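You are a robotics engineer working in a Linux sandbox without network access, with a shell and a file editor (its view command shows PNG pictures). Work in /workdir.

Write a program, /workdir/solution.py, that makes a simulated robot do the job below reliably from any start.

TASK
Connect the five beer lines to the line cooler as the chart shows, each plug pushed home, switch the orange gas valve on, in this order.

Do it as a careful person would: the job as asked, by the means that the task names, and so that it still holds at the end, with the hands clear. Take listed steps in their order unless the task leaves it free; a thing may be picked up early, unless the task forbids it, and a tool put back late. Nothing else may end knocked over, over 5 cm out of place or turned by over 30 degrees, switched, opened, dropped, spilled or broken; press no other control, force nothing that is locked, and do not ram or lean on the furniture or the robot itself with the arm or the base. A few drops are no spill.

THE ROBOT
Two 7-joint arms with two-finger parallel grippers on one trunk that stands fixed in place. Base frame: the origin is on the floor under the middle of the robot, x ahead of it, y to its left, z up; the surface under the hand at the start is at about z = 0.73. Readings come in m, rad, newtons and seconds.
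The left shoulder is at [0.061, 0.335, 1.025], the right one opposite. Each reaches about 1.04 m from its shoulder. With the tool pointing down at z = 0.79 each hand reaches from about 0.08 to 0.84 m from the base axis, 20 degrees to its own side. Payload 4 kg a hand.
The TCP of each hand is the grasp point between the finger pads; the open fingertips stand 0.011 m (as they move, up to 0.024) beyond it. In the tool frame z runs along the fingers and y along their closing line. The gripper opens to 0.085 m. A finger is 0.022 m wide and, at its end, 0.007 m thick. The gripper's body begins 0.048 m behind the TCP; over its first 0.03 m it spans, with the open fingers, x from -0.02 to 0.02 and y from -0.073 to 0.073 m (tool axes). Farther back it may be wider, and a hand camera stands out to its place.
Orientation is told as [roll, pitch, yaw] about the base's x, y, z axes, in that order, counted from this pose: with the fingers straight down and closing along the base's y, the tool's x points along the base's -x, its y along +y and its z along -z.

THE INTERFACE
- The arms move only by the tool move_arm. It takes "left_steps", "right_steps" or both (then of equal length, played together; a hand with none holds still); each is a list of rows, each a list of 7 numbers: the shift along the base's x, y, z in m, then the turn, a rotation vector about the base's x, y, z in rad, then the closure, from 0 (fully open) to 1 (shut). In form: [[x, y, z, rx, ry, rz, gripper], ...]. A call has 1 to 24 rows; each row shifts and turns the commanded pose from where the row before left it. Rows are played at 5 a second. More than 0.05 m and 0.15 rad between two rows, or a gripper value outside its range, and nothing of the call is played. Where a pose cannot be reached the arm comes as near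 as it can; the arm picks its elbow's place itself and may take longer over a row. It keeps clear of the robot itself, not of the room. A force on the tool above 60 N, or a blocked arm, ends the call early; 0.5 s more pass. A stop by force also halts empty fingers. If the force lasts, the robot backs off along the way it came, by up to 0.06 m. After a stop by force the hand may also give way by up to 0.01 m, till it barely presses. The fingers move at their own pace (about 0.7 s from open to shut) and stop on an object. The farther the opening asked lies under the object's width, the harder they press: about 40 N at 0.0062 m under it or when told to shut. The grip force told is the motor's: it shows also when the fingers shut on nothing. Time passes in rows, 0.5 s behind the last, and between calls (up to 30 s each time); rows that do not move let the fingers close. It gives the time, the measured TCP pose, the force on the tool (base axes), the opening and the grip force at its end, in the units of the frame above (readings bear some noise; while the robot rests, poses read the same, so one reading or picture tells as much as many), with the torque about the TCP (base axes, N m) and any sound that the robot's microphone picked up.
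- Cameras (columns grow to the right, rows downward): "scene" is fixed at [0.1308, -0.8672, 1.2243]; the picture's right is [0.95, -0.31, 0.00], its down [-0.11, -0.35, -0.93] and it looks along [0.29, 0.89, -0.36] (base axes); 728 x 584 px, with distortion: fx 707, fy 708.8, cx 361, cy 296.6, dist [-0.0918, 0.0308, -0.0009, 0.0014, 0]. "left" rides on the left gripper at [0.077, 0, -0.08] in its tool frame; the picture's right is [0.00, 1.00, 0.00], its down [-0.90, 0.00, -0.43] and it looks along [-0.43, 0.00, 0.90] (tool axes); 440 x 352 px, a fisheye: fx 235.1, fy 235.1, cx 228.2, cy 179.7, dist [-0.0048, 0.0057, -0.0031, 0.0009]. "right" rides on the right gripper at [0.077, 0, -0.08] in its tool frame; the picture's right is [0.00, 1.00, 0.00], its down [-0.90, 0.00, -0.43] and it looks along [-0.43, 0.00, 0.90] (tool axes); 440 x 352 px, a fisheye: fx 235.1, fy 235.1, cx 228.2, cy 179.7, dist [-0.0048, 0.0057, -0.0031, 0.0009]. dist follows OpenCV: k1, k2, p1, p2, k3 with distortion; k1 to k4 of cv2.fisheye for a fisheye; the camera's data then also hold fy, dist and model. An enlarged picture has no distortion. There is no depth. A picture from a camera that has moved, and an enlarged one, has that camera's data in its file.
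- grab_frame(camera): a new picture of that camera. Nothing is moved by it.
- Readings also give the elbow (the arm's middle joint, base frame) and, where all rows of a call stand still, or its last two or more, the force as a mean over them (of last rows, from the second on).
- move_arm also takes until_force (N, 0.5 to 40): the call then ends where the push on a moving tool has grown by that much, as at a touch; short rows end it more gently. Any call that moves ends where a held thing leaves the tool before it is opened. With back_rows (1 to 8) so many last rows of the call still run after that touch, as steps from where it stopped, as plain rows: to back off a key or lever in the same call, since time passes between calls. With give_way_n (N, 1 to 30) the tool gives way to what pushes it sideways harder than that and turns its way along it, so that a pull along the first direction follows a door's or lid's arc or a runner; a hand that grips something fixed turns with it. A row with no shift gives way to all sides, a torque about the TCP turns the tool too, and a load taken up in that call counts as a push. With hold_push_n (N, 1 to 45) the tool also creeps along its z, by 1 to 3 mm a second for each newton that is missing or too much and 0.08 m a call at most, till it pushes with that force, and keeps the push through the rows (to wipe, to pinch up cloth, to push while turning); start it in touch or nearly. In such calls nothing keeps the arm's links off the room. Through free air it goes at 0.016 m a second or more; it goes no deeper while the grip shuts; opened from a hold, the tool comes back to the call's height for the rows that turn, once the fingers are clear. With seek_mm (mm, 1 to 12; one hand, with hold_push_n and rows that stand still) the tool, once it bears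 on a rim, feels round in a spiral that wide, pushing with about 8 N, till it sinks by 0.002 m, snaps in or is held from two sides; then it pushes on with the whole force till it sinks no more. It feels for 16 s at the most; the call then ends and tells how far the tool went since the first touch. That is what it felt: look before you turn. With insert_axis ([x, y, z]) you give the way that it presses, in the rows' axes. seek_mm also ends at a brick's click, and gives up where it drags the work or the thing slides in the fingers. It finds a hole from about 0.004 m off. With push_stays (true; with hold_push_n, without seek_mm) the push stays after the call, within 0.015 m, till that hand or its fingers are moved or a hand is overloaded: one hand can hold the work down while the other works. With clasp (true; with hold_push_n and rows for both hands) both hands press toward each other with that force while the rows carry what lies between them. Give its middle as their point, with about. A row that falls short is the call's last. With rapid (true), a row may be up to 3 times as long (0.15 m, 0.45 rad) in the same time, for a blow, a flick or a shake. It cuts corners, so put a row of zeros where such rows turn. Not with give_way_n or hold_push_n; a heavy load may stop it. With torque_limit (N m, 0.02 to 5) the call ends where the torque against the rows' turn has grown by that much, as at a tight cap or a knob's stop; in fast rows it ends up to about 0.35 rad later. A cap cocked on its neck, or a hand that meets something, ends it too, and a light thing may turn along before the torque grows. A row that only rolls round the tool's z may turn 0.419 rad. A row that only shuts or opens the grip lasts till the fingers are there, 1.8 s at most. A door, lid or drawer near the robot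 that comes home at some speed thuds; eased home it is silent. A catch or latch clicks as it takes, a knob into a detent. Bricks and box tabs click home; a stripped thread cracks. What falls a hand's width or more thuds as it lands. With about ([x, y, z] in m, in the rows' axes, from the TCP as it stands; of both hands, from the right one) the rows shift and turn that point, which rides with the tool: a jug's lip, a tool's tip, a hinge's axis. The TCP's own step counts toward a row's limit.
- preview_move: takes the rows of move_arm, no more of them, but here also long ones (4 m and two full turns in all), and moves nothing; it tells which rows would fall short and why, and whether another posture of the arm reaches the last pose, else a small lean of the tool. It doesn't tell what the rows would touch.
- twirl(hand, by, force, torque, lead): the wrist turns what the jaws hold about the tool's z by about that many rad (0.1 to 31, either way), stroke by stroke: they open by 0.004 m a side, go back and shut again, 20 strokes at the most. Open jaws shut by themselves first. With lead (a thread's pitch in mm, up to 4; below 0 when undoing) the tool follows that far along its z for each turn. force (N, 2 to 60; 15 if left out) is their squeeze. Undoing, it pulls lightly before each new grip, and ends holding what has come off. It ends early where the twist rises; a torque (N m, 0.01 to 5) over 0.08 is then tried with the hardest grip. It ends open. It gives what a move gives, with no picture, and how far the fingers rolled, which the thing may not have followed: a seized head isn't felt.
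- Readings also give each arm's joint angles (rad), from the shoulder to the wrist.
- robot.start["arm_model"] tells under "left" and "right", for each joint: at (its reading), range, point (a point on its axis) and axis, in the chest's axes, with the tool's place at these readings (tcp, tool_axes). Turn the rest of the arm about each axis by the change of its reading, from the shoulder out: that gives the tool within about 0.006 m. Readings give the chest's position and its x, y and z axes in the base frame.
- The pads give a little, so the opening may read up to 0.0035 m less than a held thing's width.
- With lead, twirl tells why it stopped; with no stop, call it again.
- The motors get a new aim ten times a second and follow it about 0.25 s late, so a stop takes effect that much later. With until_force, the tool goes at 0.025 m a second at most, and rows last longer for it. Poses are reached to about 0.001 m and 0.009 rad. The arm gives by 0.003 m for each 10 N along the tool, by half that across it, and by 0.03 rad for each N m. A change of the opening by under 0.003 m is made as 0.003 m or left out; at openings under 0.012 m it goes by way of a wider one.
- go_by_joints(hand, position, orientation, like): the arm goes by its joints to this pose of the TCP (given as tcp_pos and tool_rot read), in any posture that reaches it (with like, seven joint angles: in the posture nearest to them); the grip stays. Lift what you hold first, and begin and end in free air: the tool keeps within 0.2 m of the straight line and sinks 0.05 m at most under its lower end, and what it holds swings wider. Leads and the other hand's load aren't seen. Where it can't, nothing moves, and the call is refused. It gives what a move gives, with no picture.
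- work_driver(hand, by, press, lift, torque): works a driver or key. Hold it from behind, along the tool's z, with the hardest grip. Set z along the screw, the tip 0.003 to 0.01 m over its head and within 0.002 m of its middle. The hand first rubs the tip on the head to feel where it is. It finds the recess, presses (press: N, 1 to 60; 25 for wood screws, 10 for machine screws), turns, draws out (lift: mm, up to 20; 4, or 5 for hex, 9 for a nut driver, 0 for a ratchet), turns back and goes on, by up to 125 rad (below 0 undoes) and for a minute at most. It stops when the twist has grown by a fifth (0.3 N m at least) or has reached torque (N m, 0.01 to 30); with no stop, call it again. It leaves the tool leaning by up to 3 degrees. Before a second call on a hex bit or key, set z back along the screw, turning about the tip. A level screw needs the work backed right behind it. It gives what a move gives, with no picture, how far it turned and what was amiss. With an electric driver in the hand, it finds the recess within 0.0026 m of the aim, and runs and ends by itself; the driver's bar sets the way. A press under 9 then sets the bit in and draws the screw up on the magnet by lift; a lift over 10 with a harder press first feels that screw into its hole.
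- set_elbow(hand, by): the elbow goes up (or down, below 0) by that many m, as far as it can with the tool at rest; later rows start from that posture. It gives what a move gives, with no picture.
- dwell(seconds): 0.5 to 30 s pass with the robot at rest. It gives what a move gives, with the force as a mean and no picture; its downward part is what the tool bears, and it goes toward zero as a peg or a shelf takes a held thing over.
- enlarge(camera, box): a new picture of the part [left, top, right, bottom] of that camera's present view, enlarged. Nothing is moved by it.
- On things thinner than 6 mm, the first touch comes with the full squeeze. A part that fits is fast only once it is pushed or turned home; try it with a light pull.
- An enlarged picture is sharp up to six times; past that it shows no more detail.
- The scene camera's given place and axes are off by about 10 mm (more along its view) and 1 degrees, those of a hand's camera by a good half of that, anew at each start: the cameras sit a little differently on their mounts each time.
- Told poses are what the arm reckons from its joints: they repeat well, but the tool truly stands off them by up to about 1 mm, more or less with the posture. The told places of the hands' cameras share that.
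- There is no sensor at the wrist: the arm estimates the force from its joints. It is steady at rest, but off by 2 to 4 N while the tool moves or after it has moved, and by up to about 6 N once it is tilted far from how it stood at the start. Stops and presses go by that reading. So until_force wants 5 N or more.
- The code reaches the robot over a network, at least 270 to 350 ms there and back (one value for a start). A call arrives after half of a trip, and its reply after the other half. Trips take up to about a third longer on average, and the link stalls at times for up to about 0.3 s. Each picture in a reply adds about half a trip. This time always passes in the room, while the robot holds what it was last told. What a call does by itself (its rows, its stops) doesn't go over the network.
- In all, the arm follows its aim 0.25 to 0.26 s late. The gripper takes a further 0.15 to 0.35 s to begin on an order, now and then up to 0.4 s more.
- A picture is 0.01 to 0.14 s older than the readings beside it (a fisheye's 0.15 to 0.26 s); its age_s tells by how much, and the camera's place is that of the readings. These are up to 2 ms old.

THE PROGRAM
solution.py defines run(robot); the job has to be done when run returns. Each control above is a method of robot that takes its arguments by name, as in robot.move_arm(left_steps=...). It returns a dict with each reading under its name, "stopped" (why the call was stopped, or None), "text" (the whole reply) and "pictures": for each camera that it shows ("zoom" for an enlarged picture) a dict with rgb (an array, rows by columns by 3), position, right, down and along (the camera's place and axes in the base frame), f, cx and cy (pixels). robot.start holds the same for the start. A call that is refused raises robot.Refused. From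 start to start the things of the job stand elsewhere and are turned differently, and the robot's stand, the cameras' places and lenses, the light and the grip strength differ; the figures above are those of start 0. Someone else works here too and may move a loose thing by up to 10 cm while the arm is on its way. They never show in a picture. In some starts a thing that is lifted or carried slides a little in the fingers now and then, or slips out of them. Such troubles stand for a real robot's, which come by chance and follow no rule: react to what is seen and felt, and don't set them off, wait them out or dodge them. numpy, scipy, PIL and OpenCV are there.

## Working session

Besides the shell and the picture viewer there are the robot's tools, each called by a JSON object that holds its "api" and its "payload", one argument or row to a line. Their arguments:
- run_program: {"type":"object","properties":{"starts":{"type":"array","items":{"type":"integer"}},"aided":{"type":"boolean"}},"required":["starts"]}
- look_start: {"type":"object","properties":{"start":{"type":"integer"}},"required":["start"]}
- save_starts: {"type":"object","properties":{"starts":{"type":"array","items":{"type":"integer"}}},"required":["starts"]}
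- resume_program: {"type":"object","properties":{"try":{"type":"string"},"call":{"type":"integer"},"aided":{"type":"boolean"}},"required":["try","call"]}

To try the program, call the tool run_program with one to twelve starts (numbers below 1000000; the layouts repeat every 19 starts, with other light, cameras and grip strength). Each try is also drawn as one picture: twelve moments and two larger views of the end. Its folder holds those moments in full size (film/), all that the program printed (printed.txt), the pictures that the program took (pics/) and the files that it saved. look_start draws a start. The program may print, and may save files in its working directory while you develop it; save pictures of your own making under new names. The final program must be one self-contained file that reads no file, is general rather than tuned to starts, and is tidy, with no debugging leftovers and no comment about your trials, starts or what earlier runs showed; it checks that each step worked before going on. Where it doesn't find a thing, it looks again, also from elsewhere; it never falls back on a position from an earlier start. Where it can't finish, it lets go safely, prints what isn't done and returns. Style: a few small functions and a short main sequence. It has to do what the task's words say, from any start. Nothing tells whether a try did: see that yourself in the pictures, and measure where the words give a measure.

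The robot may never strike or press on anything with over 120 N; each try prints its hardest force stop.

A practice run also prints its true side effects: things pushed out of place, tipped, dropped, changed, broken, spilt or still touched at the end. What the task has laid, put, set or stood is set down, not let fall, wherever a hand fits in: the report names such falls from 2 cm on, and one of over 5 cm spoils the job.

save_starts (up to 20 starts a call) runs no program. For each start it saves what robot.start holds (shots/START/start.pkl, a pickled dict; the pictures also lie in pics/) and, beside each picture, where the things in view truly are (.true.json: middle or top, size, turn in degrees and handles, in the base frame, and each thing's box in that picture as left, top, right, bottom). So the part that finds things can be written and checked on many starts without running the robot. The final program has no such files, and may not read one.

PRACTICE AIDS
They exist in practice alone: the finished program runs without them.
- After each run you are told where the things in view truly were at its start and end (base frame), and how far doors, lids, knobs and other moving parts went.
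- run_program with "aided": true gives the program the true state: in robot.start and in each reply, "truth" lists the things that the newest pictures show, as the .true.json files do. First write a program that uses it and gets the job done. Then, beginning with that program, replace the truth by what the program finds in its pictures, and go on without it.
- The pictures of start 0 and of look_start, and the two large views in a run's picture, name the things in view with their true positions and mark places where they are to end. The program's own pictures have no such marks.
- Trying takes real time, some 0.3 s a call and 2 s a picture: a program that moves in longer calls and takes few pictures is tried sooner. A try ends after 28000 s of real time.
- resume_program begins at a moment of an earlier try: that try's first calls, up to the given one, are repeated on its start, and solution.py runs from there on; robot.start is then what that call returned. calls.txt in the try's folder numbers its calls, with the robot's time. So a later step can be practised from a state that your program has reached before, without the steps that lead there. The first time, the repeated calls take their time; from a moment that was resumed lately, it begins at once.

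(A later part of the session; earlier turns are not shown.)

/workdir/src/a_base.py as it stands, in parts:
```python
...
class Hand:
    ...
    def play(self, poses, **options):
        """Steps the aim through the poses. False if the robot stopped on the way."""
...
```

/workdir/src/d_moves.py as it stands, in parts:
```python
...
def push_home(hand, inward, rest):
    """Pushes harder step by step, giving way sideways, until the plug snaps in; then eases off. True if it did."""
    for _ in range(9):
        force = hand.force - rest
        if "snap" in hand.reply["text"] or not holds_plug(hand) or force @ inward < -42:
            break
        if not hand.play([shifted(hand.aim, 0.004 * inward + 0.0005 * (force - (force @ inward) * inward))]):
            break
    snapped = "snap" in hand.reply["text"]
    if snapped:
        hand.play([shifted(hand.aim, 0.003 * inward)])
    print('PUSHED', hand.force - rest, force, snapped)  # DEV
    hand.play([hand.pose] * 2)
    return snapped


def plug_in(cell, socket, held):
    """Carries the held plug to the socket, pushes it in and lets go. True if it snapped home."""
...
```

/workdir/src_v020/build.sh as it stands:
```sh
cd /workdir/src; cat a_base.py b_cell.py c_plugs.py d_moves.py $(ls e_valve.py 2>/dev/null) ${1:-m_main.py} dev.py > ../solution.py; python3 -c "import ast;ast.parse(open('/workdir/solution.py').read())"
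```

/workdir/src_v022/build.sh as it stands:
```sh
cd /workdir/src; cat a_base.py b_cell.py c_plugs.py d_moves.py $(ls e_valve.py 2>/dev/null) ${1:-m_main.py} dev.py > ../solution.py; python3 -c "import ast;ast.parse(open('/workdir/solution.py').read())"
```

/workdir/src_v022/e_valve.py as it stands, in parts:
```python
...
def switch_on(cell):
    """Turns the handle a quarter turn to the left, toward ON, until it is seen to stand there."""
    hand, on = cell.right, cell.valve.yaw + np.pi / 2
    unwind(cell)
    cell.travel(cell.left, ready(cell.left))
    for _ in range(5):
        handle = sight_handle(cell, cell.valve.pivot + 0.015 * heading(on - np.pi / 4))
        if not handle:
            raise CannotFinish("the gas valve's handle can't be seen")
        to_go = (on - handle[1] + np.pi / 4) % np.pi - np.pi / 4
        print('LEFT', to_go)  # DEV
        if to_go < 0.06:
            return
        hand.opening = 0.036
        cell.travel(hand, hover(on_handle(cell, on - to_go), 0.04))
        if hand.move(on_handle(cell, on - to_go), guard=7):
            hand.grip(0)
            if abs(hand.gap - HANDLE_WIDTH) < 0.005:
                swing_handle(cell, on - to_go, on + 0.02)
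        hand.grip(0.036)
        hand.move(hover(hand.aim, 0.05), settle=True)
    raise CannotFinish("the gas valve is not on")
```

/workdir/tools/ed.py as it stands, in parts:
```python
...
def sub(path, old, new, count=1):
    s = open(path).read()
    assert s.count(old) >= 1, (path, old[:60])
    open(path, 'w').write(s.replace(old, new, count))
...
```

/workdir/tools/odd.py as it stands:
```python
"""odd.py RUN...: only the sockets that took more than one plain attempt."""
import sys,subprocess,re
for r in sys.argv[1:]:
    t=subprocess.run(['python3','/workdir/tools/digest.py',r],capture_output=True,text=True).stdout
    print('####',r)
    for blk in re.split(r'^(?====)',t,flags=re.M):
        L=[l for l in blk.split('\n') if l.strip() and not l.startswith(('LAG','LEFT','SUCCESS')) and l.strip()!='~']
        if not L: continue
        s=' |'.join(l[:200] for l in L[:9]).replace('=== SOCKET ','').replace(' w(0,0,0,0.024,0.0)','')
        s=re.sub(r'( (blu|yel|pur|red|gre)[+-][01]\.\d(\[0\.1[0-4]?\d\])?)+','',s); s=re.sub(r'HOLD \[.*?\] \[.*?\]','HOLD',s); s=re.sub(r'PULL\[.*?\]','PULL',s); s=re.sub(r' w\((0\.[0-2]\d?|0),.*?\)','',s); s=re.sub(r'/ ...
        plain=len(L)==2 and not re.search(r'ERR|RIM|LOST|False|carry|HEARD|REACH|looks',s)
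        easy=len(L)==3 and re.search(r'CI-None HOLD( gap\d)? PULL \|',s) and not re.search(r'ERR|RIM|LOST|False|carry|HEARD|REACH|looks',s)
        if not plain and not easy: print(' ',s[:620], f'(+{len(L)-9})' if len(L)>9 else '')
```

```bash
cd /workdir; for r in 024_start47 024_start44 024_start50 024_start40; do echo "## $r"; grep -h "find_valve ->" runs/$r/log.txt | cut -c1-220; grep -E "^(LEFT|LAG)|swing_handle|switch_on r" runs/$r/log.txt | cut -c1-150; done
```

```text
## 024_start47
  find_valve -> (Valve(pivot=array([ 0.3722, -0.3825,  0.7899]), yaw=np.float64(1.5530496913700134)), [([0.372, -0.385, 0.776], 0.0)])
LEFT 1.5666215502678869
   m345 830.6 switch_on r n11 [ 0.3728 -0.3413  0.8412] [-1.59  0.   -0.  ] e [ 0.1 -0.8  0.6] F [-1.2 -0.7  0.1] 0.0364 sw -0.86   
   m346 833.1 switch_on r n2 [ 0.373  -0.3403  0.8006] [-1.59  0.   -0.  ] e [0.3 0.2 0. ] F [-1.4 -0.9  0.8] 0.0364 sw -0.85   
   m347 835.1 switch_on r n3 [ 0.3721 -0.3403  0.8009] [-1.58  0.   -0.  ] e [-0.6  0.2  0.3] F [-3.8 -1.   0.8] 0.014 sw -0.85   
LAG 1.571452955428942 [-0.05, -0.06, 0.09]
   m348 840.0 swing_handle r n20 [ 0.3288 -0.3786  0.801 ] [-0.05  0.    0.  ] e [-1.4  3.4  0.4] F [-5.1  5.4 -0.4] 0.016 sw -0.49   
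LAG 0.09178278149194785 [0.23, -0.6, -0.78]
   m349 841.2 swing_handle r n2 [ 0.3282 -0.3826  0.8008] [ 0.05  0.   -0.  ] e [-2.1  3.2  0.2] F [-4.   5.3  2.6] 0.0164 sw -0.47   
LAG -0.00017882837946636698 [0.28, 0.08, -1.07]
   m350 842.4 swing_handle r n2 [ 0.3283 -0.3826  0.8008] [ 0.03  0.   -0.  ] e [0.1 0.  0. ] F [-0.9 -0.2  0.7] 0.0156 sw -0.48   
   m351 844.3 switch_on r n3 [ 0.3283 -0.3826  0.8008] [ 0.05  0.   -0.  ] e [0.1 0.  0. ] F [-2.  -1.   0.7] 0.036 sw -0.47   
   m352 845.9 switch_on r n4 [ 0.3286 -0.3825  0.8505] [ 0.05  0.   -0.  ] e [ 0.3  0.3 -0.3] F [-3.   0.2  0.1] 0.036 sw -0.49   
LEFT 0.032096106701728466
## 024_start44
  find_valve -> (Valve(pivot=array([ 0.3727, -0.3339,  0.7902]), yaw=np.float64(1.557217616152993)), [([0.372, -0.335, 0.776], 0.0)])
LEFT 1.5711434746574273
   m335 845.7 switch_on r n11 [ 0.3728 -0.2926  0.8419] [-1.59  0.01 -0.  ] e [-0.5 -0.7  1. ] F [ 0.5  0.6 -0.2] 0.0368 sw 0.53   
   m336 848.2 switch_on r n2 [ 0.3736 -0.2917  0.8007] [-1.58 -0.01 -0.  ] e [ 0.3  0.2 -0.2] F [ 1.7  0.2 -0.8] 0.0368 sw 0.52   
   m337 850.3 switch_on r n3 [ 0.3715 -0.2916  0.8004] [-1.58 -0.01 -0.  ] e [-1.8  0.3 -0.5] F [-2.5 -1.9  5.3] 0.014 sw 0.52   
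LAG 1.5476752482019513 [0.37, 0.32, 0.33]
   m338 855.1 swing_handle r n20 [ 0.3275 -0.3329  0.8008] [-0.05 -0.   -0.01] e [-3.3 -0.6 -0.1] F [-4.7  0.4  0. ] 0.014 sw 0.81   
LAG 0.027813667977105272 [-0.15, 0.09, -0.49]
   m339 856.5 swing_handle r n1 [ 0.3276 -0.3341  0.8005] [-0.02 -0.   -0.01] e [-3.2 -0.6 -0.4] F [-5.8  0.9  7.4] 0.014 sw 0.82   
LAG 0.0012857418966163436 [-0.05, 0.84, -0.31]
   m340 857.7 swing_handle r n2 [ 0.3276 -0.3342  0.8005] [-0.02 -0.   -0.01] e [ 0.  -0.1  0. ] F [-0.8  0.3  2.1] 0.014 sw 0.82   
   m341 859.7 switch_on r n3 [ 0.3286 -0.3332  0.7997] [-0.02 -0.   -0.01] e [ 1.   0.9 -0.8] F [ 1.9  0.8 -0.7] 0.0368 sw 0.82   
   m342 861.3 switch_on r n4 [ 0.3282 -0.3338  0.8497] [-0.02 -0.   -0.01] e [ 0.3  0.1 -0.8] F [ 0.8  0.3 -0.7] 0.0368 sw 0.83   
LEFT -0.0001889750913441901
## 024_start50
  find_valve -> (Valve(pivot=array([ 0.4232, -0.2837,  0.7902]), yaw=np.float64(1.568133969585696)), [([0.422, -0.285, 0.776], 0.0)])
LEFT 1.5667926203078695
   m370 873.4 switch_on r n11 [ 0.4232 -0.2414  0.8411] [-1.57  0.   -0.  ] e [0.1 0.3 0.2] F [1.2 0.5 0.9] 0.0365 sw 0.53   
   m371 875.9 switch_on r n2 [ 0.4223 -0.2411  0.8007] [-1.57  0.    0.01] e [-0.8  0.6 -0.2] F [0.8 1.2 2.7] 0.0365 sw 0.53   
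   m372 877.9 switch_on r n3 [ 0.4219 -0.2413  0.801 ] [-1.57 -0.    0.01] e [-1.2  0.4  0.1] F [-0.3  0.6  3.6] 0.014 sw 0.53   
LAG 1.558272312955438 [-0.27, 0.55, -0.08]
   m373 882.7 swing_handle r n20 [ 0.3789 -0.2831  0.8011] [-0.02 -0.    0.01] e [-2.3  0.1  0.2] F [-3.8  2.2  4.4] 0.014 sw 0.81   
LAG 0.02987581851695653 [-0.07, 0.88, -0.45]
   m374 883.7 swing_handle r n1 [ 0.3789 -0.284   0.8011] [-0.   -0.    0.01] e [-2.3  0.4  0.2] F [-5.4  3.5  1.3] 0.014 sw 0.81   
LAG 0.009544619489220807 [-0.36, -0.16, -0.62]
   m375 884.9 swing_handle r n2 [ 0.3789 -0.2842  0.8011] [-0.   -0.    0.01] e [ 0.  -0.2  0. ] F [-0.3  2.2  2. ] 0.014 sw 0.81   
   m376 886.9 switch_on r n3 [ 0.3788 -0.2842  0.801 ] [-0.   -0.    0.01] e [-0.1 -0.2 -0.1] F [-0.1  2.   1.3] 0.0365 sw 0.81   
   m377 888.6 switch_on r n4 [ 0.3784 -0.2838  0.8509] [-0.   -0.    0.01] e [-0.2  0.1 -0.2] F [ 1.1  0.8 -0.7] 0.0365 sw 0.81   
LEFT -0.007352572236380084
## 024_start40
  find_valve -> (Valve(pivot=array([ 0.3732, -0.3341,  0.7897]), yaw=np.float64(1.5806090005475695)), [([0.372, -0.335, 0.776], 0.0)])
LEFT 1.5851494458061381
   m387 956.5 switch_on r n11 [ 0.3732 -0.2925  0.8407] [-1.58  0.   -0.  ] e [-0.2 -0.4  0.3] F [ 0.6 -0.5  0. ] 0.0365 sw 0.52   
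   m388 959.0 switch_on r n2 [ 0.3736 -0.2918  0.7998] [-1.58 -0.   -0.  ] e [ 0.2  0.3 -0.6] F [0.4 0.9 1. ] 0.0365 sw 0.51   
   m389 961.1 switch_on r n3 [ 0.3722 -0.2919  0.7997] [-1.57 -0.   -0.  ] e [-1.2  0.2 -0.7] F [-2.6 -0.2  2.2] 0.014 sw 0.51   
LAG 1.5757429343604024 [0.35, 0.23, 0.17]
   m390 966.0 swing_handle r n20 [ 0.3291 -0.3334  0.7999] [-0.02  0.   -0.  ] e [-2.1  0.7 -0.5] F [-6.7  5.4 -0.2] 0.0145 sw 0.79   
LAG 0.04521031854199631 [-0.52, -0.33, -0.74]
   m391 967.0 swing_handle r n1 [ 0.3294 -0.3352  0.7999] [ 0.02  0.   -0.  ] e [-1.9  0.8 -0.5] F [-5.8  6.4 -1. ] 0.0145 sw 0.81   
LAG 0.004272535974909175 [-0.53, -0.12, -0.91]
   m392 968.3 swing_handle r n2 [ 0.3295 -0.3352  0.7999] [ 0.01  0.   -0.  ] e [0.1 0.  0. ] F [-1.8  2.7 -0.7] 0.014 sw 0.81   
   m393 970.2 switch_on r n3 [ 0.33   -0.335   0.7995] [ 0.01  0.   -0.  ] e [ 0.6  0.2 -0.4] F [ 0.7  1.3 -0.9] 0.0367 sw 0.81   
   m394 971.8 switch_on r n4 [ 0.3297 -0.3352  0.8495] [ 0.01 -0.   -0.  ] e [ 0.2 -0.  -0.4] F [ 0.8  0.9 -1.8] 0.0367 sw 0.82   
LEFT 0.005289267119630736
```

```bash
cd /workdir/src; python3 - <<'EOF'
import sys; sys.path.insert(0,'/workdir/tools')
from ed import *
sub('e_valve.py','on + 0.02)','on + 0.04)')
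sub('d_moves.py','''    hand.play([hand.pose] * 2)
    return snapped


def plug_in''','''    hand.play([hand.pose] * 2)
    return snapped or "snap" in hand.reply["text"]


def plug_in''')
EOF
sh build.sh; python3 ../tools/lint.py; cp -r /workdir/src /workdir/src_v026
```

```text
unused []
```

{"api": "run_program", "payload": {
  "starts": [57,60,62,64,71,72,74,75,59,66,67,68],
  "aided": true
}}

```text
start 57: the program ran to its end; ended at 733 s after 327 calls; force stops 0; side effects: none; picture: runs/026_start57/film.png
truly, at the start (base frame, m): yellow line middle [0.392, 0.254, 0.733]; yellow plug middle [0.349, 0.398, 0.737], turned -154.0 degrees; yellow plug middle [0.382, 0.412, 0.737], turned 28.0 degrees; red line middle [0.312, -0.253, 0.728]; red plug middle [0.38, -0.111, 0.737], turned -34.0 degrees; red plug middle [0.41, -0.131, 0.737], turned -33.0 degrees; blue line middle [0.494, 0.179, 0.734]; blue plug middle [0.509, 0.333, 0.737], turned 166.0 degrees; blue plug middle [0.543, 0.33, 0.737], turned 163.0 degrees; green line middle [0.463, -0.182, 0.733]; green plug middle [0.469, -0.024, 0.739], turned 115.0 degrees; green plug middle [0.511, -0.031, 0.737], turned -4.0 degrees; purple line middle [0.474, 0.11, 0.735]; purple plug middle [0.427, 0.265, 0.737], turned -166.0 degrees; purple plug middle [0.46, 0.262, 0.738], turned -59.0 degrees; orange gas valve middle [0.472, -0.361, 0.784], turned to 0.0 degrees (shut 0.0, open 90.0)
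truly, at the end (base frame, m): yellow line middle [0.472, 0.097, 0.762]; yellow plug middle [0.567, 0.24, 0.77], turned 45.0 degrees; yellow plug middle [0.567, -0.03, 0.77], turned -89.0 degrees; red line middle [0.423, 0.021, 0.744]; red plug middle [0.567, 0.14, 0.77], turned -89.0 degrees; red plug middle [0.567, -0.09, 0.77], turned 83.0 degrees; blue line middle [0.484, 0.068, 0.765]; blue plug middle [0.567, -0.15, 0.77], turned 90.0 degrees; blue plug middle [0.567, 0.29, 0.77], turned 91.0 degrees; green line middle [0.455, -0.061, 0.748]; green plug middle [0.567, -0.21, 0.77], turned 11.0 degrees; green plug middle [0.567, 0.09, 0.77], turned -83.0 degrees; purple line middle [0.481, -0.035, 0.759]; purple plug middle [0.567, -0.27, 0.77], turned 87.0 degrees; purple plug middle [0.567, 0.19, 0.77], turned 90.0 degrees; orange gas valve middle [0.448, -0.385, 0.784], turned to 90.0 degrees (shut 0.0, open 90.0)
truly, parts that move: orange gas valve turns from 0 (shut) to 90 (open) degrees: 0 at the start, 0 to 90 on the way, 90 at the end
SUCCESS
takes 12 rims 0 heard []

start 60: the program ran to its end; ended at 819 s after 348 calls; force stops 0; side effects: none; picture: runs/026_start60/film.png
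truly, at the start (base frame, m): yellow line middle [0.37, 0.308, 0.735]; yellow plug middle [0.334, 0.452, 0.737], turned -158.0 degrees; yellow plug middle [0.367, 0.467, 0.737], turned 146.0 degrees; red line middle [0.35, -0.092, 0.733]; red plug middle [0.298, 0.057, 0.737], turned 19.0 degrees; red plug middle [0.336, 0.065, 0.738], turned 132.0 degrees; blue line middle [0.47, 0.154, 0.733]; blue plug middle [0.461, 0.312, 0.737], turned 170.0 degrees; blue plug middle [0.497, 0.309, 0.737], turned 2.0 degrees; green line middle [0.434, -0.15, 0.733]; green plug middle [0.39, -0.002, 0.737], turned 179.0 degrees; green plug middle [0.426, 0.001, 0.737], turned 8.0 degrees; purple line middle [0.354, 0.207, 0.733]; purple plug middle [0.372, 0.364, 0.737], turned 161.0 degrees; purple plug middle [0.407, 0.355, 0.737], turned -10.0 degrees; orange gas valve middle [0.422, -0.311, 0.784], turned to 0.0 degrees (shut 0.0, open 90.0)
truly, at the end (base frame, m): yellow line middle [0.395, 0.154, 0.75]; yellow plug middle [0.517, 0.02, 0.77], turned -90.0 degrees; yellow plug middle [0.517, 0.29, 0.77], turned -86.0 degrees; red line middle [0.379, 0.059, 0.745]; red plug middle [0.517, 0.19, 0.77], turned -85.0 degrees; red plug middle [0.517, -0.04, 0.77], turned 83.0 degrees; blue line middle [0.442, 0.122, 0.757]; blue plug middle [0.517, -0.1, 0.77], turned 88.0 degrees; blue plug middle [0.517, 0.34, 0.77], turned 90.0 degrees; green line middle [0.381, -0.002, 0.748]; green plug middle [0.517, 0.14, 0.77], turned 43.0 degrees; green plug middle [0.517, -0.16, 0.77], turned -89.0 degrees; purple line middle [0.437, 0.01, 0.767]; purple plug middle [0.517, -0.22, 0.77], turned -91.0 degrees; purple plug middle [0.517, 0.24, 0.77], turned -83.0 degrees; orange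 gas valve middle [0.398, -0.335, 0.784], turned to 90.0 degrees (shut 0.0, open 90.0)
truly, parts that move: orange gas valve turns from 0 (shut) to 90 (open) degrees: 0 at the start, 0 to 90 on the way, 90 at the end
SUCCESS
takes 13 rims 0 heard []

start 62: the program ran to its end; ended at 829 s after 353 calls; force stops 0; side effects: none; picture: runs/026_start62/film.png
truly, at the start (base frame, m): yellow line middle [0.36, 0.253, 0.738]; yellow plug middle [0.243, 0.356, 0.738], turned 60.0 degrees; yellow plug middle [0.263, 0.374, 0.739], turned 7.0 degrees; red line middle [0.248, -0.137, 0.733]; red plug middle [0.271, 0.019, 0.737], turned -9.0 degrees; red plug middle [0.306, 0.01, 0.737], turned 161.0 degrees; blue line middle [0.381, 0.29, 0.734]; blue plug middle [0.396, 0.435, 0.737], turned 158.0 degrees; blue plug middle [0.431, 0.449, 0.737], turned 167.0 degrees; green line middle [0.425, -0.125, 0.733]; green plug middle [0.412, 0.027, 0.737], turned -175.0 degrees; green plug middle [0.448, 0.033, 0.737], turned 12.0 degrees; purple line middle [0.327, 0.239, 0.734]; purple plug middle [0.324, 0.401, 0.737], turned 172.0 degrees; purple plug middle [0.347, 0.388, 0.738], turned -44.0 degrees; orange gas valve middle [0.372, -0.311, 0.784], turned to 0.0 degrees (shut 0.0, open 90.0)
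truly, at the end (base frame, m): yellow line middle [0.35, 0.158, 0.749]; yellow plug middle [0.467, 0.29, 0.77], turned -94.0 degrees; yellow plug middle [0.467, 0.02, 0.77], turned 90.0 degrees; red line middle [0.326, 0.053, 0.746]; red plug middle [0.467, 0.19, 0.77], turned 19.0 degrees; red plug middle [0.467, -0.04, 0.77], turned -53.0 degrees; blue line middle [0.413, 0.095, 0.78]; blue plug middle [0.467, 0.34, 0.77], turned 98.0 degrees; blue plug middle [0.467, -0.1, 0.77], turned 92.0 degrees; green line middle [0.335, 0.004, 0.747]; green plug middle [0.467, 0.14, 0.77], turned 86.0 degrees; green plug middle [0.467, -0.16, 0.77], turned 71.0 degrees; purple line middle [0.41, 0.019, 0.774]; purple plug middle [0.467, 0.24, 0.77], turned -90.0 degrees; purple plug middle [0.467, -0.219, 0.77], turned -92.0 degrees; orange gas valve middle [0.348, -0.335, 0.784], turned to 90.0 degrees (shut 0.0, open 90.0)
truly, parts that move: orange gas valve turns from 0 (shut) to 90 (open) degrees: 0 at the start, 0 to 90 on the way, 90 at the end
SUCCESS
takes 14 rims 1 heard []

start 64: the program ran to its end; ended at 832 s after 350 calls; force stops 0; side effects: none; picture: runs/026_start64/film.png
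truly, at the start (base frame, m): yellow line middle [0.251, 0.226, 0.733]; yellow plug middle [0.232, 0.383, 0.737], turned 174.0 degrees; yellow plug middle [0.268, 0.383, 0.737], turned 5.0 degrees; red line middle [0.286, -0.202, 0.733]; red plug middle [0.244, -0.087, 0.737], turned 20.0 degrees; red plug middle [0.279, -0.079, 0.737], turned -172.0 degrees; blue line middle [0.422, 0.278, 0.733]; blue plug middle [0.392, 0.433, 0.737], turned 178.0 degrees; blue plug middle [0.427, 0.436, 0.737], turned 9.0 degrees; green line middle [0.416, -0.178, 0.742]; green plug middle [0.377, -0.048, 0.737], turned 154.0 degrees; green plug middle [0.409, -0.064, 0.737], turned 154.0 degrees; purple line middle [0.386, 0.159, 0.733]; purple plug middle [0.315, 0.3, 0.737], turned -167.0 degrees; purple plug middle [0.349, 0.312, 0.737], turned 25.0 degrees; orange gas valve middle [0.372, -0.311, 0.784], turned to 0.0 degrees (shut 0.0, open 90.0)
truly, at the end (base frame, m): yellow line middle [0.36, 0.153, 0.755]; yellow plug middle [0.467, 0.02, 0.77], turned -7.0 degrees; yellow plug middle [0.467, 0.29, 0.77], turned -88.0 degrees; red line middle [0.345, 0.039, 0.744]; red plug middle [0.467, 0.19, 0.77], turned -67.0 degrees; red plug middle [0.467, -0.04, 0.77], turned 15.0 degrees; blue line middle [0.37, 0.116, 0.755]; blue plug middle [0.467, 0.34, 0.77], turned 95.0 degrees; blue plug middle [0.467, -0.1, 0.77], turned 166.0 degrees; green line middle [0.364, -0.016, 0.751]; green plug middle [0.467, 0.14, 0.77], turned 90.0 degrees; green plug middle [0.467, -0.16, 0.77], turned 89.0 degrees; purple line middle [0.386, 0.016, 0.756]; purple plug middle [0.467, -0.22, 0.77], turned 41.0 degrees; purple plug middle [0.467, 0.24, 0.77], turned 82.0 degrees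; orange gas valve middle [0.348, -0.335, 0.784], turned to 89.6 degrees (shut 0.0, open 90.0)
truly, parts that move: orange gas valve turns from 0 (shut) to 90 (open) degrees: 0 at the start, 0 to 89.6 on the way, 89.6 at the end
SUCCESS
takes 14 rims 1 heard []

start 71: the program ran to its end; ended at 742 s after 326 calls; force stops 0; side effects: none; picture: runs/026_start71/film.png
truly, at the start (base frame, m): yellow line middle [0.338, 0.259, 0.733]; yellow plug middle [0.323, 0.416, 0.737], turned 172.0 degrees; yellow plug middle [0.359, 0.415, 0.737], turned 4.0 degrees; red line middle [0.356, -0.142, 0.733]; red plug middle [0.307, 0.008, 0.737], turned 18.0 degrees; red plug middle [0.342, 0.015, 0.737], turned -172.0 degrees; blue line middle [0.446, 0.246, 0.735]; blue plug middle [0.504, 0.382, 0.737], turned 165.0 degrees; blue plug middle [0.539, 0.375, 0.737], turned -10.0 degrees; green line middle [0.483, -0.226, 0.734]; green plug middle [0.434, -0.101, 0.737], turned 177.0 degrees; green plug middle [0.469, -0.098, 0.737], turned 8.0 degrees; purple line middle [0.434, 0.194, 0.733]; purple plug middle [0.372, 0.339, 0.737], turned -170.0 degrees; purple plug middle [0.407, 0.349, 0.737], turned 20.0 degrees; orange gas valve middle [0.422, -0.361, 0.784], turned to 0.0 degrees (shut 0.0, open 90.0)
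truly, at the end (base frame, m): yellow line middle [0.399, 0.104, 0.746]; yellow plug middle [0.517, -0.03, 0.77], turned -89.0 degrees; yellow plug middle [0.517, 0.24, 0.77], turned -57.0 degrees; red line middle [0.39, -0.02, 0.745]; red plug middle [0.517, 0.14, 0.77], turned -54.0 degrees; red plug middle [0.517, -0.09, 0.77], turned 86.0 degrees; blue line middle [0.413, 0.07, 0.757]; blue plug middle [0.517, 0.29, 0.77], turned -96.0 degrees; blue plug middle [0.517, -0.15, 0.77], turned 100.0 degrees; green line middle [0.406, -0.06, 0.748]; green plug middle [0.517, 0.09, 0.77], turned 71.0 degrees; green plug middle [0.517, -0.21, 0.77], turned 85.0 degrees; purple line middle [0.442, -0.039, 0.763]; purple plug middle [0.517, -0.27, 0.77], turned -38.0 degrees; purple plug middle [0.517, 0.19, 0.77], turned -87.0 degrees; orange gas valve middle [0.398, -0.385, 0.784], turned to 90.0 degrees (shut 0.0, open 90.0)
truly, parts that move: orange gas valve turns from 0 (shut) to 90 (open) degrees: 0 at the start, 0 to 90 on the way, 90 at the end
SUCCESS
takes 12 rims 0 heard []

start 72: the program ran to its end; ended at 753 s after 319 calls; force stops 0; side effects: none; picture: runs/026_start72/film.png
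truly, at the start (base frame, m): yellow line middle [0.307, 0.358, 0.733]; yellow plug middle [0.352, 0.48, 0.737], turned -172.0 degrees; yellow plug middle [0.387, 0.488, 0.737], turned 16.0 degrees; red line middle [0.26, -0.2, 0.748]; red plug middle [0.269, -0.073, 0.738], turned 5.0 degrees; red plug middle [0.305, -0.069, 0.738], turned -3.0 degrees; blue line middle [0.426, 0.132, 0.733]; blue plug middle [0.401, 0.284, 0.737], turned -172.0 degrees; blue plug middle [0.436, 0.291, 0.737], turned 15.0 degrees; green line middle [0.371, -0.148, 0.733]; green plug middle [0.343, 0.006, 0.737], turned 168.0 degrees; green plug middle [0.379, 0.002, 0.737], turned -5.0 degrees; purple line middle [0.325, 0.18, 0.733]; purple plug middle [0.314, 0.337, 0.737], turned 174.0 degrees; purple plug middle [0.35, 0.336, 0.737], turned 2.0 degrees; orange gas valve middle [0.372, -0.311, 0.784], turned to 0.0 degrees (shut 0.0, open 90.0)
truly, at the end (base frame, m): yellow line middle [0.345, 0.159, 0.751]; yellow plug middle [0.467, 0.02, 0.77], turned 93.0 degrees; yellow plug middle [0.467, 0.29, 0.77], turned -86.0 degrees; red line middle [0.368, 0.071, 0.776]; red plug middle [0.467, 0.19, 0.77], turned -89.0 degrees; red plug middle [0.467, -0.04, 0.77], turned -90.0 degrees; blue line middle [0.395, 0.118, 0.757]; blue plug middle [0.467, -0.1, 0.77], turned 86.0 degrees; blue plug middle [0.467, 0.34, 0.77], turned 90.0 degrees; green line middle [0.334, -0.025, 0.746]; green plug middle [0.467, 0.14, 0.77], turned 73.0 degrees; green plug middle [0.467, -0.16, 0.77], turned -75.0 degrees; purple line middle [0.377, 0.013, 0.755]; purple plug middle [0.467, -0.219, 0.77], turned -90.0 degrees; purple plug middle [0.467, 0.24, 0.77], turned -69.0 degrees;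 orange gas valve middle [0.348, -0.335, 0.784], turned to 90.0 degrees (shut 0.0, open 90.0)
truly, parts that move: orange gas valve turns from 0 (shut) to 90 (open) degrees: 0 at the start, 0 to 90 on the way, 90 at the end
SUCCESS
takes 11 rims 1 heard []

start 74: the program ran to its end; ended at 782 s after 336 calls; force stops 0; side effects: none; picture: runs/026_start74/film.png
truly, at the start (base frame, m): yellow line middle [0.386, 0.367, 0.737]; yellow plug middle [0.293, 0.491, 0.737], turned -154.0 degrees; yellow plug middle [0.325, 0.508, 0.737], turned 30.0 degrees; red line middle [0.254, -0.023, 0.72]; red plug middle [0.284, 0.131, 0.737], turned -21.0 degrees; red plug middle [0.318, 0.117, 0.737], turned -22.0 degrees; blue line middle [0.496, 0.325, 0.733]; blue plug middle [0.484, 0.467, 0.737], turned -158.0 degrees; blue plug middle [0.516, 0.482, 0.737], turned 28.0 degrees; green line middle [0.48, -0.087, 0.733]; green plug middle [0.42, 0.053, 0.737], turned -155.0 degrees; green plug middle [0.451, 0.07, 0.737], turned 32.0 degrees; purple line middle [0.335, 0.281, 0.733]; purple plug middle [0.368, 0.435, 0.737], turned 158.0 degrees; purple plug middle [0.402, 0.424, 0.737], turned -13.0 degrees; orange gas valve middle [0.422, -0.261, 0.784], turned to 0.0 degrees (shut 0.0, open 90.0)
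truly, at the end (base frame, m): yellow line middle [0.427, 0.178, 0.752]; yellow plug middle [0.517, 0.34, 0.77], turned -86.0 degrees; yellow plug middle [0.517, 0.07, 0.77], turned 92.0 degrees; red line middle [0.389, 0.079, 0.748]; red plug middle [0.517, 0.24, 0.77], turned -89.0 degrees; red plug middle [0.517, 0.01, 0.77], turned -89.0 degrees; blue line middle [0.42, 0.173, 0.754]; blue plug middle [0.517, 0.39, 0.77], turned -95.0 degrees; blue plug middle [0.517, -0.05, 0.77], turned -108.0 degrees; green line middle [0.384, 0.049, 0.746]; green plug middle [0.517, 0.19, 0.77], turned 69.0 degrees; green plug middle [0.517, -0.11, 0.77], turned 84.0 degrees; purple line middle [0.448, 0.061, 0.767]; purple plug middle [0.517, -0.17, 0.77], turned -95.0 degrees; purple plug middle [0.517, 0.29, 0.77], turned -89.0 degrees; orange gas valve middle [0.398, -0.285, 0.784], turned to 90.0 degrees (shut 0.0, open 90.0)
truly, parts that move: orange gas valve turns from 0 (shut) to 90 (open) degrees: 0 at the start, 0 to 90 on the way, 90 at the end
SUCCESS
takes 13 rims 0 heard []

start 75: the program ran to its end; ended at 858 s after 376 calls; force stops 0; side effects: none; picture: runs/026_start75/film.png
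truly, at the start (base frame, m): yellow line middle [0.296, 0.107, 0.739]; yellow plug middle [0.22, 0.243, 0.738], turned -7.0 degrees; yellow plug middle [0.268, 0.259, 0.737], turned -172.0 degrees; red line middle [0.299, -0.287, 0.733]; red plug middle [0.257, -0.171, 0.737], turned 42.0 degrees; red plug middle [0.288, -0.153, 0.737], turned -153.0 degrees; blue line middle [0.32, 0.087, 0.737]; blue plug middle [0.388, 0.232, 0.737], turned -29.0 degrees; blue plug middle [0.42, 0.205, 0.737], turned -33.0 degrees; green line middle [0.404, -0.258, 0.733]; green plug middle [0.365, -0.116, 0.737], turned 151.0 degrees; green plug middle [0.4, -0.126, 0.737], turned -13.0 degrees; purple line middle [0.32, 0.149, 0.733]; purple plug middle [0.33, 0.3, 0.737], turned -6.0 degrees; purple plug middle [0.347, 0.307, 0.737], turned 14.0 degrees; orange gas valve middle [0.372, -0.411, 0.784], turned to 0.0 degrees (shut 0.0, open 90.0)
truly, at the end (base frame, m): yellow line middle [0.428, 0.039, 0.772]; yellow plug middle [0.467, 0.19, 0.77], turned -91.0 degrees; yellow plug middle [0.467, -0.08, 0.77], turned -91.0 degrees; red line middle [0.336, -0.055, 0.743]; red plug middle [0.467, 0.09, 0.77], turned -35.0 degrees; red plug middle [0.467, -0.14, 0.77], turned -84.0 degrees; blue line middle [0.385, 0.015, 0.754]; blue plug middle [0.467, 0.24, 0.77], turned -88.0 degrees; blue plug middle [0.467, -0.2, 0.77], turned -89.0 degrees; green line middle [0.352, -0.116, 0.748]; green plug middle [0.467, 0.04, 0.77], turned 69.0 degrees; green plug middle [0.467, -0.26, 0.77], turned 80.0 degrees; purple line middle [0.387, -0.089, 0.764]; purple plug middle [0.467, -0.32, 0.77], turned -93.0 degrees; purple plug middle [0.467, 0.14, 0.77], turned 90.0 degrees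; orange gas valve middle [0.348, -0.435, 0.784], turned to 90.0 degrees (shut 0.0, open 90.0)
truly, parts that move: orange gas valve turns from 0 (shut) to 90 (open) degrees: 0 at the start, 0 to 90 on the way, 90 at the end
SUCCESS
takes 11 rims 0 heard []

start 59: the program ran to its end; ended at 955 s after 409 calls; force stops 0; side effects: none; picture: runs/026_start59/film.png
truly, at the start (base frame, m): yellow line middle [0.229, 0.257, 0.733]; yellow plug middle [0.246, 0.414, 0.737], turned -10.0 degrees; yellow plug middle [0.281, 0.405, 0.737], turned -11.0 degrees; red line middle [0.403, -0.134, 0.767]; red plug middle [0.27, -0.058, 0.737], turned -119.0 degrees; red plug middle [0.3, -0.027, 0.737], turned -140.0 degrees; blue line middle [0.441, 0.217, 0.733]; blue plug middle [0.406, 0.365, 0.737], turned -166.0 degrees; blue plug middle [0.44, 0.376, 0.737], turned 21.0 degrees; green line middle [0.416, -0.148, 0.733]; green plug middle [0.385, -0.017, 0.737], turned -146.0 degrees; green plug middle [0.414, 0.004, 0.737], turned 40.0 degrees; purple line middle [0.332, 0.15, 0.733]; purple plug middle [0.322, 0.307, 0.737], turned 171.0 degrees; purple plug middle [0.358, 0.305, 0.737], turned 2.0 degrees; orange gas valve middle [0.372, -0.311, 0.784], turned to 0.0 degrees (shut 0.0, open 90.0)
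truly, at the end (base frame, m): yellow line middle [0.355, 0.132, 0.751]; yellow plug middle [0.467, 0.02, 0.77], turned -91.0 degrees; yellow plug middle [0.467, 0.29, 0.77], turned -87.0 degrees; red line middle [0.393, 0.056, 0.756]; red plug middle [0.467, 0.19, 0.77], turned 91.0 degrees; red plug middle [0.467, -0.04, 0.77], turned 92.0 degrees; blue line middle [0.392, 0.118, 0.76]; blue plug middle [0.467, 0.339, 0.77], turned -87.0 degrees; blue plug middle [0.467, -0.1, 0.77], turned 89.0 degrees; green line middle [0.417, 0.004, 0.755]; green plug middle [0.467, 0.14, 0.77], turned 92.0 degrees; green plug middle [0.467, -0.16, 0.77], turned 90.0 degrees; purple line middle [0.382, 0.02, 0.754]; purple plug middle [0.467, 0.24, 0.77], turned -87.0 degrees; purple plug middle [0.467, -0.22, 0.77], turned 37.0 degrees; orange gas valve middle [0.348, -0.335, 0.784], turned to 90.0 degrees (shut 0.0, open 90.0)
truly, parts that move: orange gas valve turns from 0 (shut) to 90 (open) degrees: 0 at the start, 0 to 90 on the way, 90 at the end
SUCCESS
takes 17 rims 1 heard []

start 66: the program ran to its end; ended at 893 s after 367 calls; force stops 0; side effects: none; picture: runs/026_start66/film.png
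truly, at the start (base frame, m): yellow line middle [0.227, 0.097, 0.733]; yellow plug middle [0.249, 0.253, 0.737], turned -14.0 degrees; yellow plug middle [0.284, 0.244, 0.737], turned -14.0 degrees; red line middle [0.296, -0.237, 0.733]; red plug middle [0.277, -0.091, 0.737], turned 27.0 degrees; red plug middle [0.311, -0.079, 0.737], turned -163.0 degrees; blue line middle [0.389, 0.131, 0.755]; blue plug middle [0.395, 0.269, 0.738], turned -2.0 degrees; blue plug middle [0.43, 0.265, 0.738], turned -6.0 degrees; green line middle [0.43, -0.131, 0.733]; green plug middle [0.395, 0.018, 0.737], turned 22.0 degrees; green plug middle [0.431, 0.029, 0.738], turned 161.0 degrees; purple line middle [0.378, 0.255, 0.733]; purple plug middle [0.398, 0.382, 0.737], turned -159.0 degrees; purple plug middle [0.43, 0.398, 0.737], turned 31.0 degrees; orange gas valve middle [0.372, -0.361, 0.784], turned to 0.0 degrees (shut 0.0, open 90.0)
truly, at the end (base frame, m): yellow line middle [0.375, 0.091, 0.76]; yellow plug middle [0.467, 0.24, 0.77], turned -89.0 degrees; yellow plug middle [0.467, -0.029, 0.77], turned -91.0 degrees; red line middle [0.375, 0.018, 0.765]; red plug middle [0.467, 0.14, 0.77], turned 37.0 degrees; red plug middle [0.467, -0.09, 0.77], turned 85.0 degrees; blue line middle [0.389, 0.072, 0.76]; blue plug middle [0.467, -0.149, 0.77], turned -91.0 degrees; blue plug middle [0.467, 0.29, 0.77], turned 90.0 degrees; green line middle [0.343, -0.042, 0.745]; green plug middle [0.467, 0.09, 0.77], turned 87.0 degrees; green plug middle [0.467, -0.21, 0.77], turned 86.0 degrees; purple line middle [0.385, -0.027, 0.766]; purple plug middle [0.467, 0.19, 0.77], turned -90.0 degrees; purple plug middle [0.467, -0.27, 0.77], turned 86.0 degrees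; orange gas valve middle [0.348, -0.385, 0.784], turned to 90.0 degrees (shut 0.0, open 90.0)
truly, parts that move: orange gas valve turns from 0 (shut) to 90 (open) degrees: 0 at the start, 0 to 90 on the way, 90 at the end
SUCCESS
takes 14 rims 1 heard []

start 67: the program ran to its end; ended at 1081 s after 454 calls; force stops 0; side effects: none; picture: runs/026_start67/film.png
truly, at the start (base frame, m): yellow line middle [0.365, 0.253, 0.737]; yellow plug middle [0.296, 0.39, 0.739], turned -5.0 degrees; yellow plug middle [0.349, 0.408, 0.738], turned 36.0 degrees; red line middle [0.258, -0.161, 0.724]; red plug middle [0.297, -0.009, 0.737], turned -24.0 degrees; red plug middle [0.331, -0.024, 0.737], turned -24.0 degrees; blue line middle [0.531, 0.285, 0.793]; blue plug middle [0.486, 0.4, 0.737], turned 11.0 degrees; blue plug middle [0.522, 0.408, 0.737], turned -171.0 degrees; green line middle [0.385, -0.178, 0.733]; green plug middle [0.441, -0.031, 0.737], turned 146.0 degrees; green plug middle [0.473, -0.048, 0.737], turned -23.0 degrees; purple line middle [0.387, 0.171, 0.734]; purple plug middle [0.358, 0.32, 0.738], turned -168.0 degrees; purple plug middle [0.397, 0.333, 0.737], turned 55.0 degrees; orange gas valve middle [0.422, -0.361, 0.784], turned to 0.0 degrees (shut 0.0, open 90.0)
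truly, at the end (base frame, m): yellow line middle [0.427, 0.055, 0.755]; yellow plug middle [0.517, 0.24, 0.77], turned -90.0 degrees; yellow plug middle [0.517, -0.03, 0.77], turned -90.0 degrees; red line middle [0.407, -0.024, 0.748]; red plug middle [0.517, 0.14, 0.77], turned -89.0 degrees; red plug middle [0.517, -0.09, 0.77], turned -88.0 degrees; blue line middle [0.432, 0.063, 0.768]; blue plug middle [0.517, 0.29, 0.77], turned -91.0 degrees; blue plug middle [0.517, -0.15, 0.77], turned -90.0 degrees; green line middle [0.405, -0.071, 0.75]; green plug middle [0.517, 0.09, 0.77], turned -82.0 degrees; green plug middle [0.517, -0.21, 0.77], turned 82.0 degrees; purple line middle [0.433, -0.036, 0.759]; purple plug middle [0.517, -0.27, 0.77], turned 118.0 degrees; purple plug middle [0.517, 0.19, 0.77], turned -86.0 degrees; orange gas valve middle [0.398, -0.385, 0.784], turned to 90.0 degrees (shut 0.0, open 90.0)
truly, parts that move: orange gas valve turns from 0 (shut) to 90 (open) degrees: 0 at the start, 0 to 90 on the way, 90 at the end
SUCCESS
takes 22 rims 1 heard []

start 68: the program ran to its end; ended at 981 s after 418 calls; force stops 0; side effects: none; picture: runs/026_start68/film.png
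truly, at the start (base frame, m): yellow line middle [0.409, 0.361, 0.733]; yellow plug middle [0.369, 0.514, 0.737], turned -177.0 degrees; yellow plug middle [0.404, 0.517, 0.737], turned 10.0 degrees; red line middle [0.403, -0.06, 0.736]; red plug middle [0.246, -0.019, 0.737], turned -10.0 degrees; red plug middle [0.301, 0.065, 0.738], turned -60.0 degrees; blue line middle [0.479, 0.233, 0.733]; blue plug middle [0.461, 0.394, 0.737], turned 178.0 degrees; blue plug middle [0.497, 0.386, 0.737], turned 5.0 degrees; green line middle [0.356, -0.048, 0.733]; green plug middle [0.418, 0.097, 0.737], turned -32.0 degrees; green plug middle [0.449, 0.077, 0.737], turned 146.0 degrees; purple line middle [0.412, 0.192, 0.739]; purple plug middle [0.323, 0.321, 0.739], turned 17.0 degrees; purple plug middle [0.406, 0.35, 0.738], turned -12.0 degrees; orange gas valve middle [0.422, -0.261, 0.784], turned to 0.0 degrees (shut 0.0, open 90.0)
truly, at the end (base frame, m): yellow line middle [0.393, 0.205, 0.751]; yellow plug middle [0.517, 0.07, 0.77], turned -100.0 degrees; yellow plug middle [0.517, 0.34, 0.77], turned -91.0 degrees; red line middle [0.381, 0.099, 0.749]; red plug middle [0.517, 0.24, 0.77], turned -76.0 degrees; red plug middle [0.517, 0.01, 0.77], turned 86.0 degrees; blue line middle [0.441, 0.151, 0.755]; blue plug middle [0.517, -0.05, 0.77], turned 86.0 degrees; blue plug middle [0.517, 0.39, 0.77], turned -2.0 degrees; green line middle [0.425, 0.043, 0.754]; green plug middle [0.517, 0.19, 0.77], turned -93.0 degrees; green plug middle [0.517, -0.11, 0.77], turned 85.0 degrees; purple line middle [0.432, 0.061, 0.76]; purple plug middle [0.517, 0.29, 0.77], turned -121.0 degrees; purple plug middle [0.517, -0.17, 0.77], turned -91.0 degrees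; orange gas valve middle [0.398, -0.285, 0.784], turned to 90.0 degrees (shut 0.0, open 90.0)
truly, parts that move: orange gas valve turns from 0 (shut) to 90 (open) degrees: 0 at the start, 0 to 90 on the way, 90 at the end
=== AMISS blue [0.5288 0.39   0.7703]
SUCCESS
takes 16 rims 2 heard []
```

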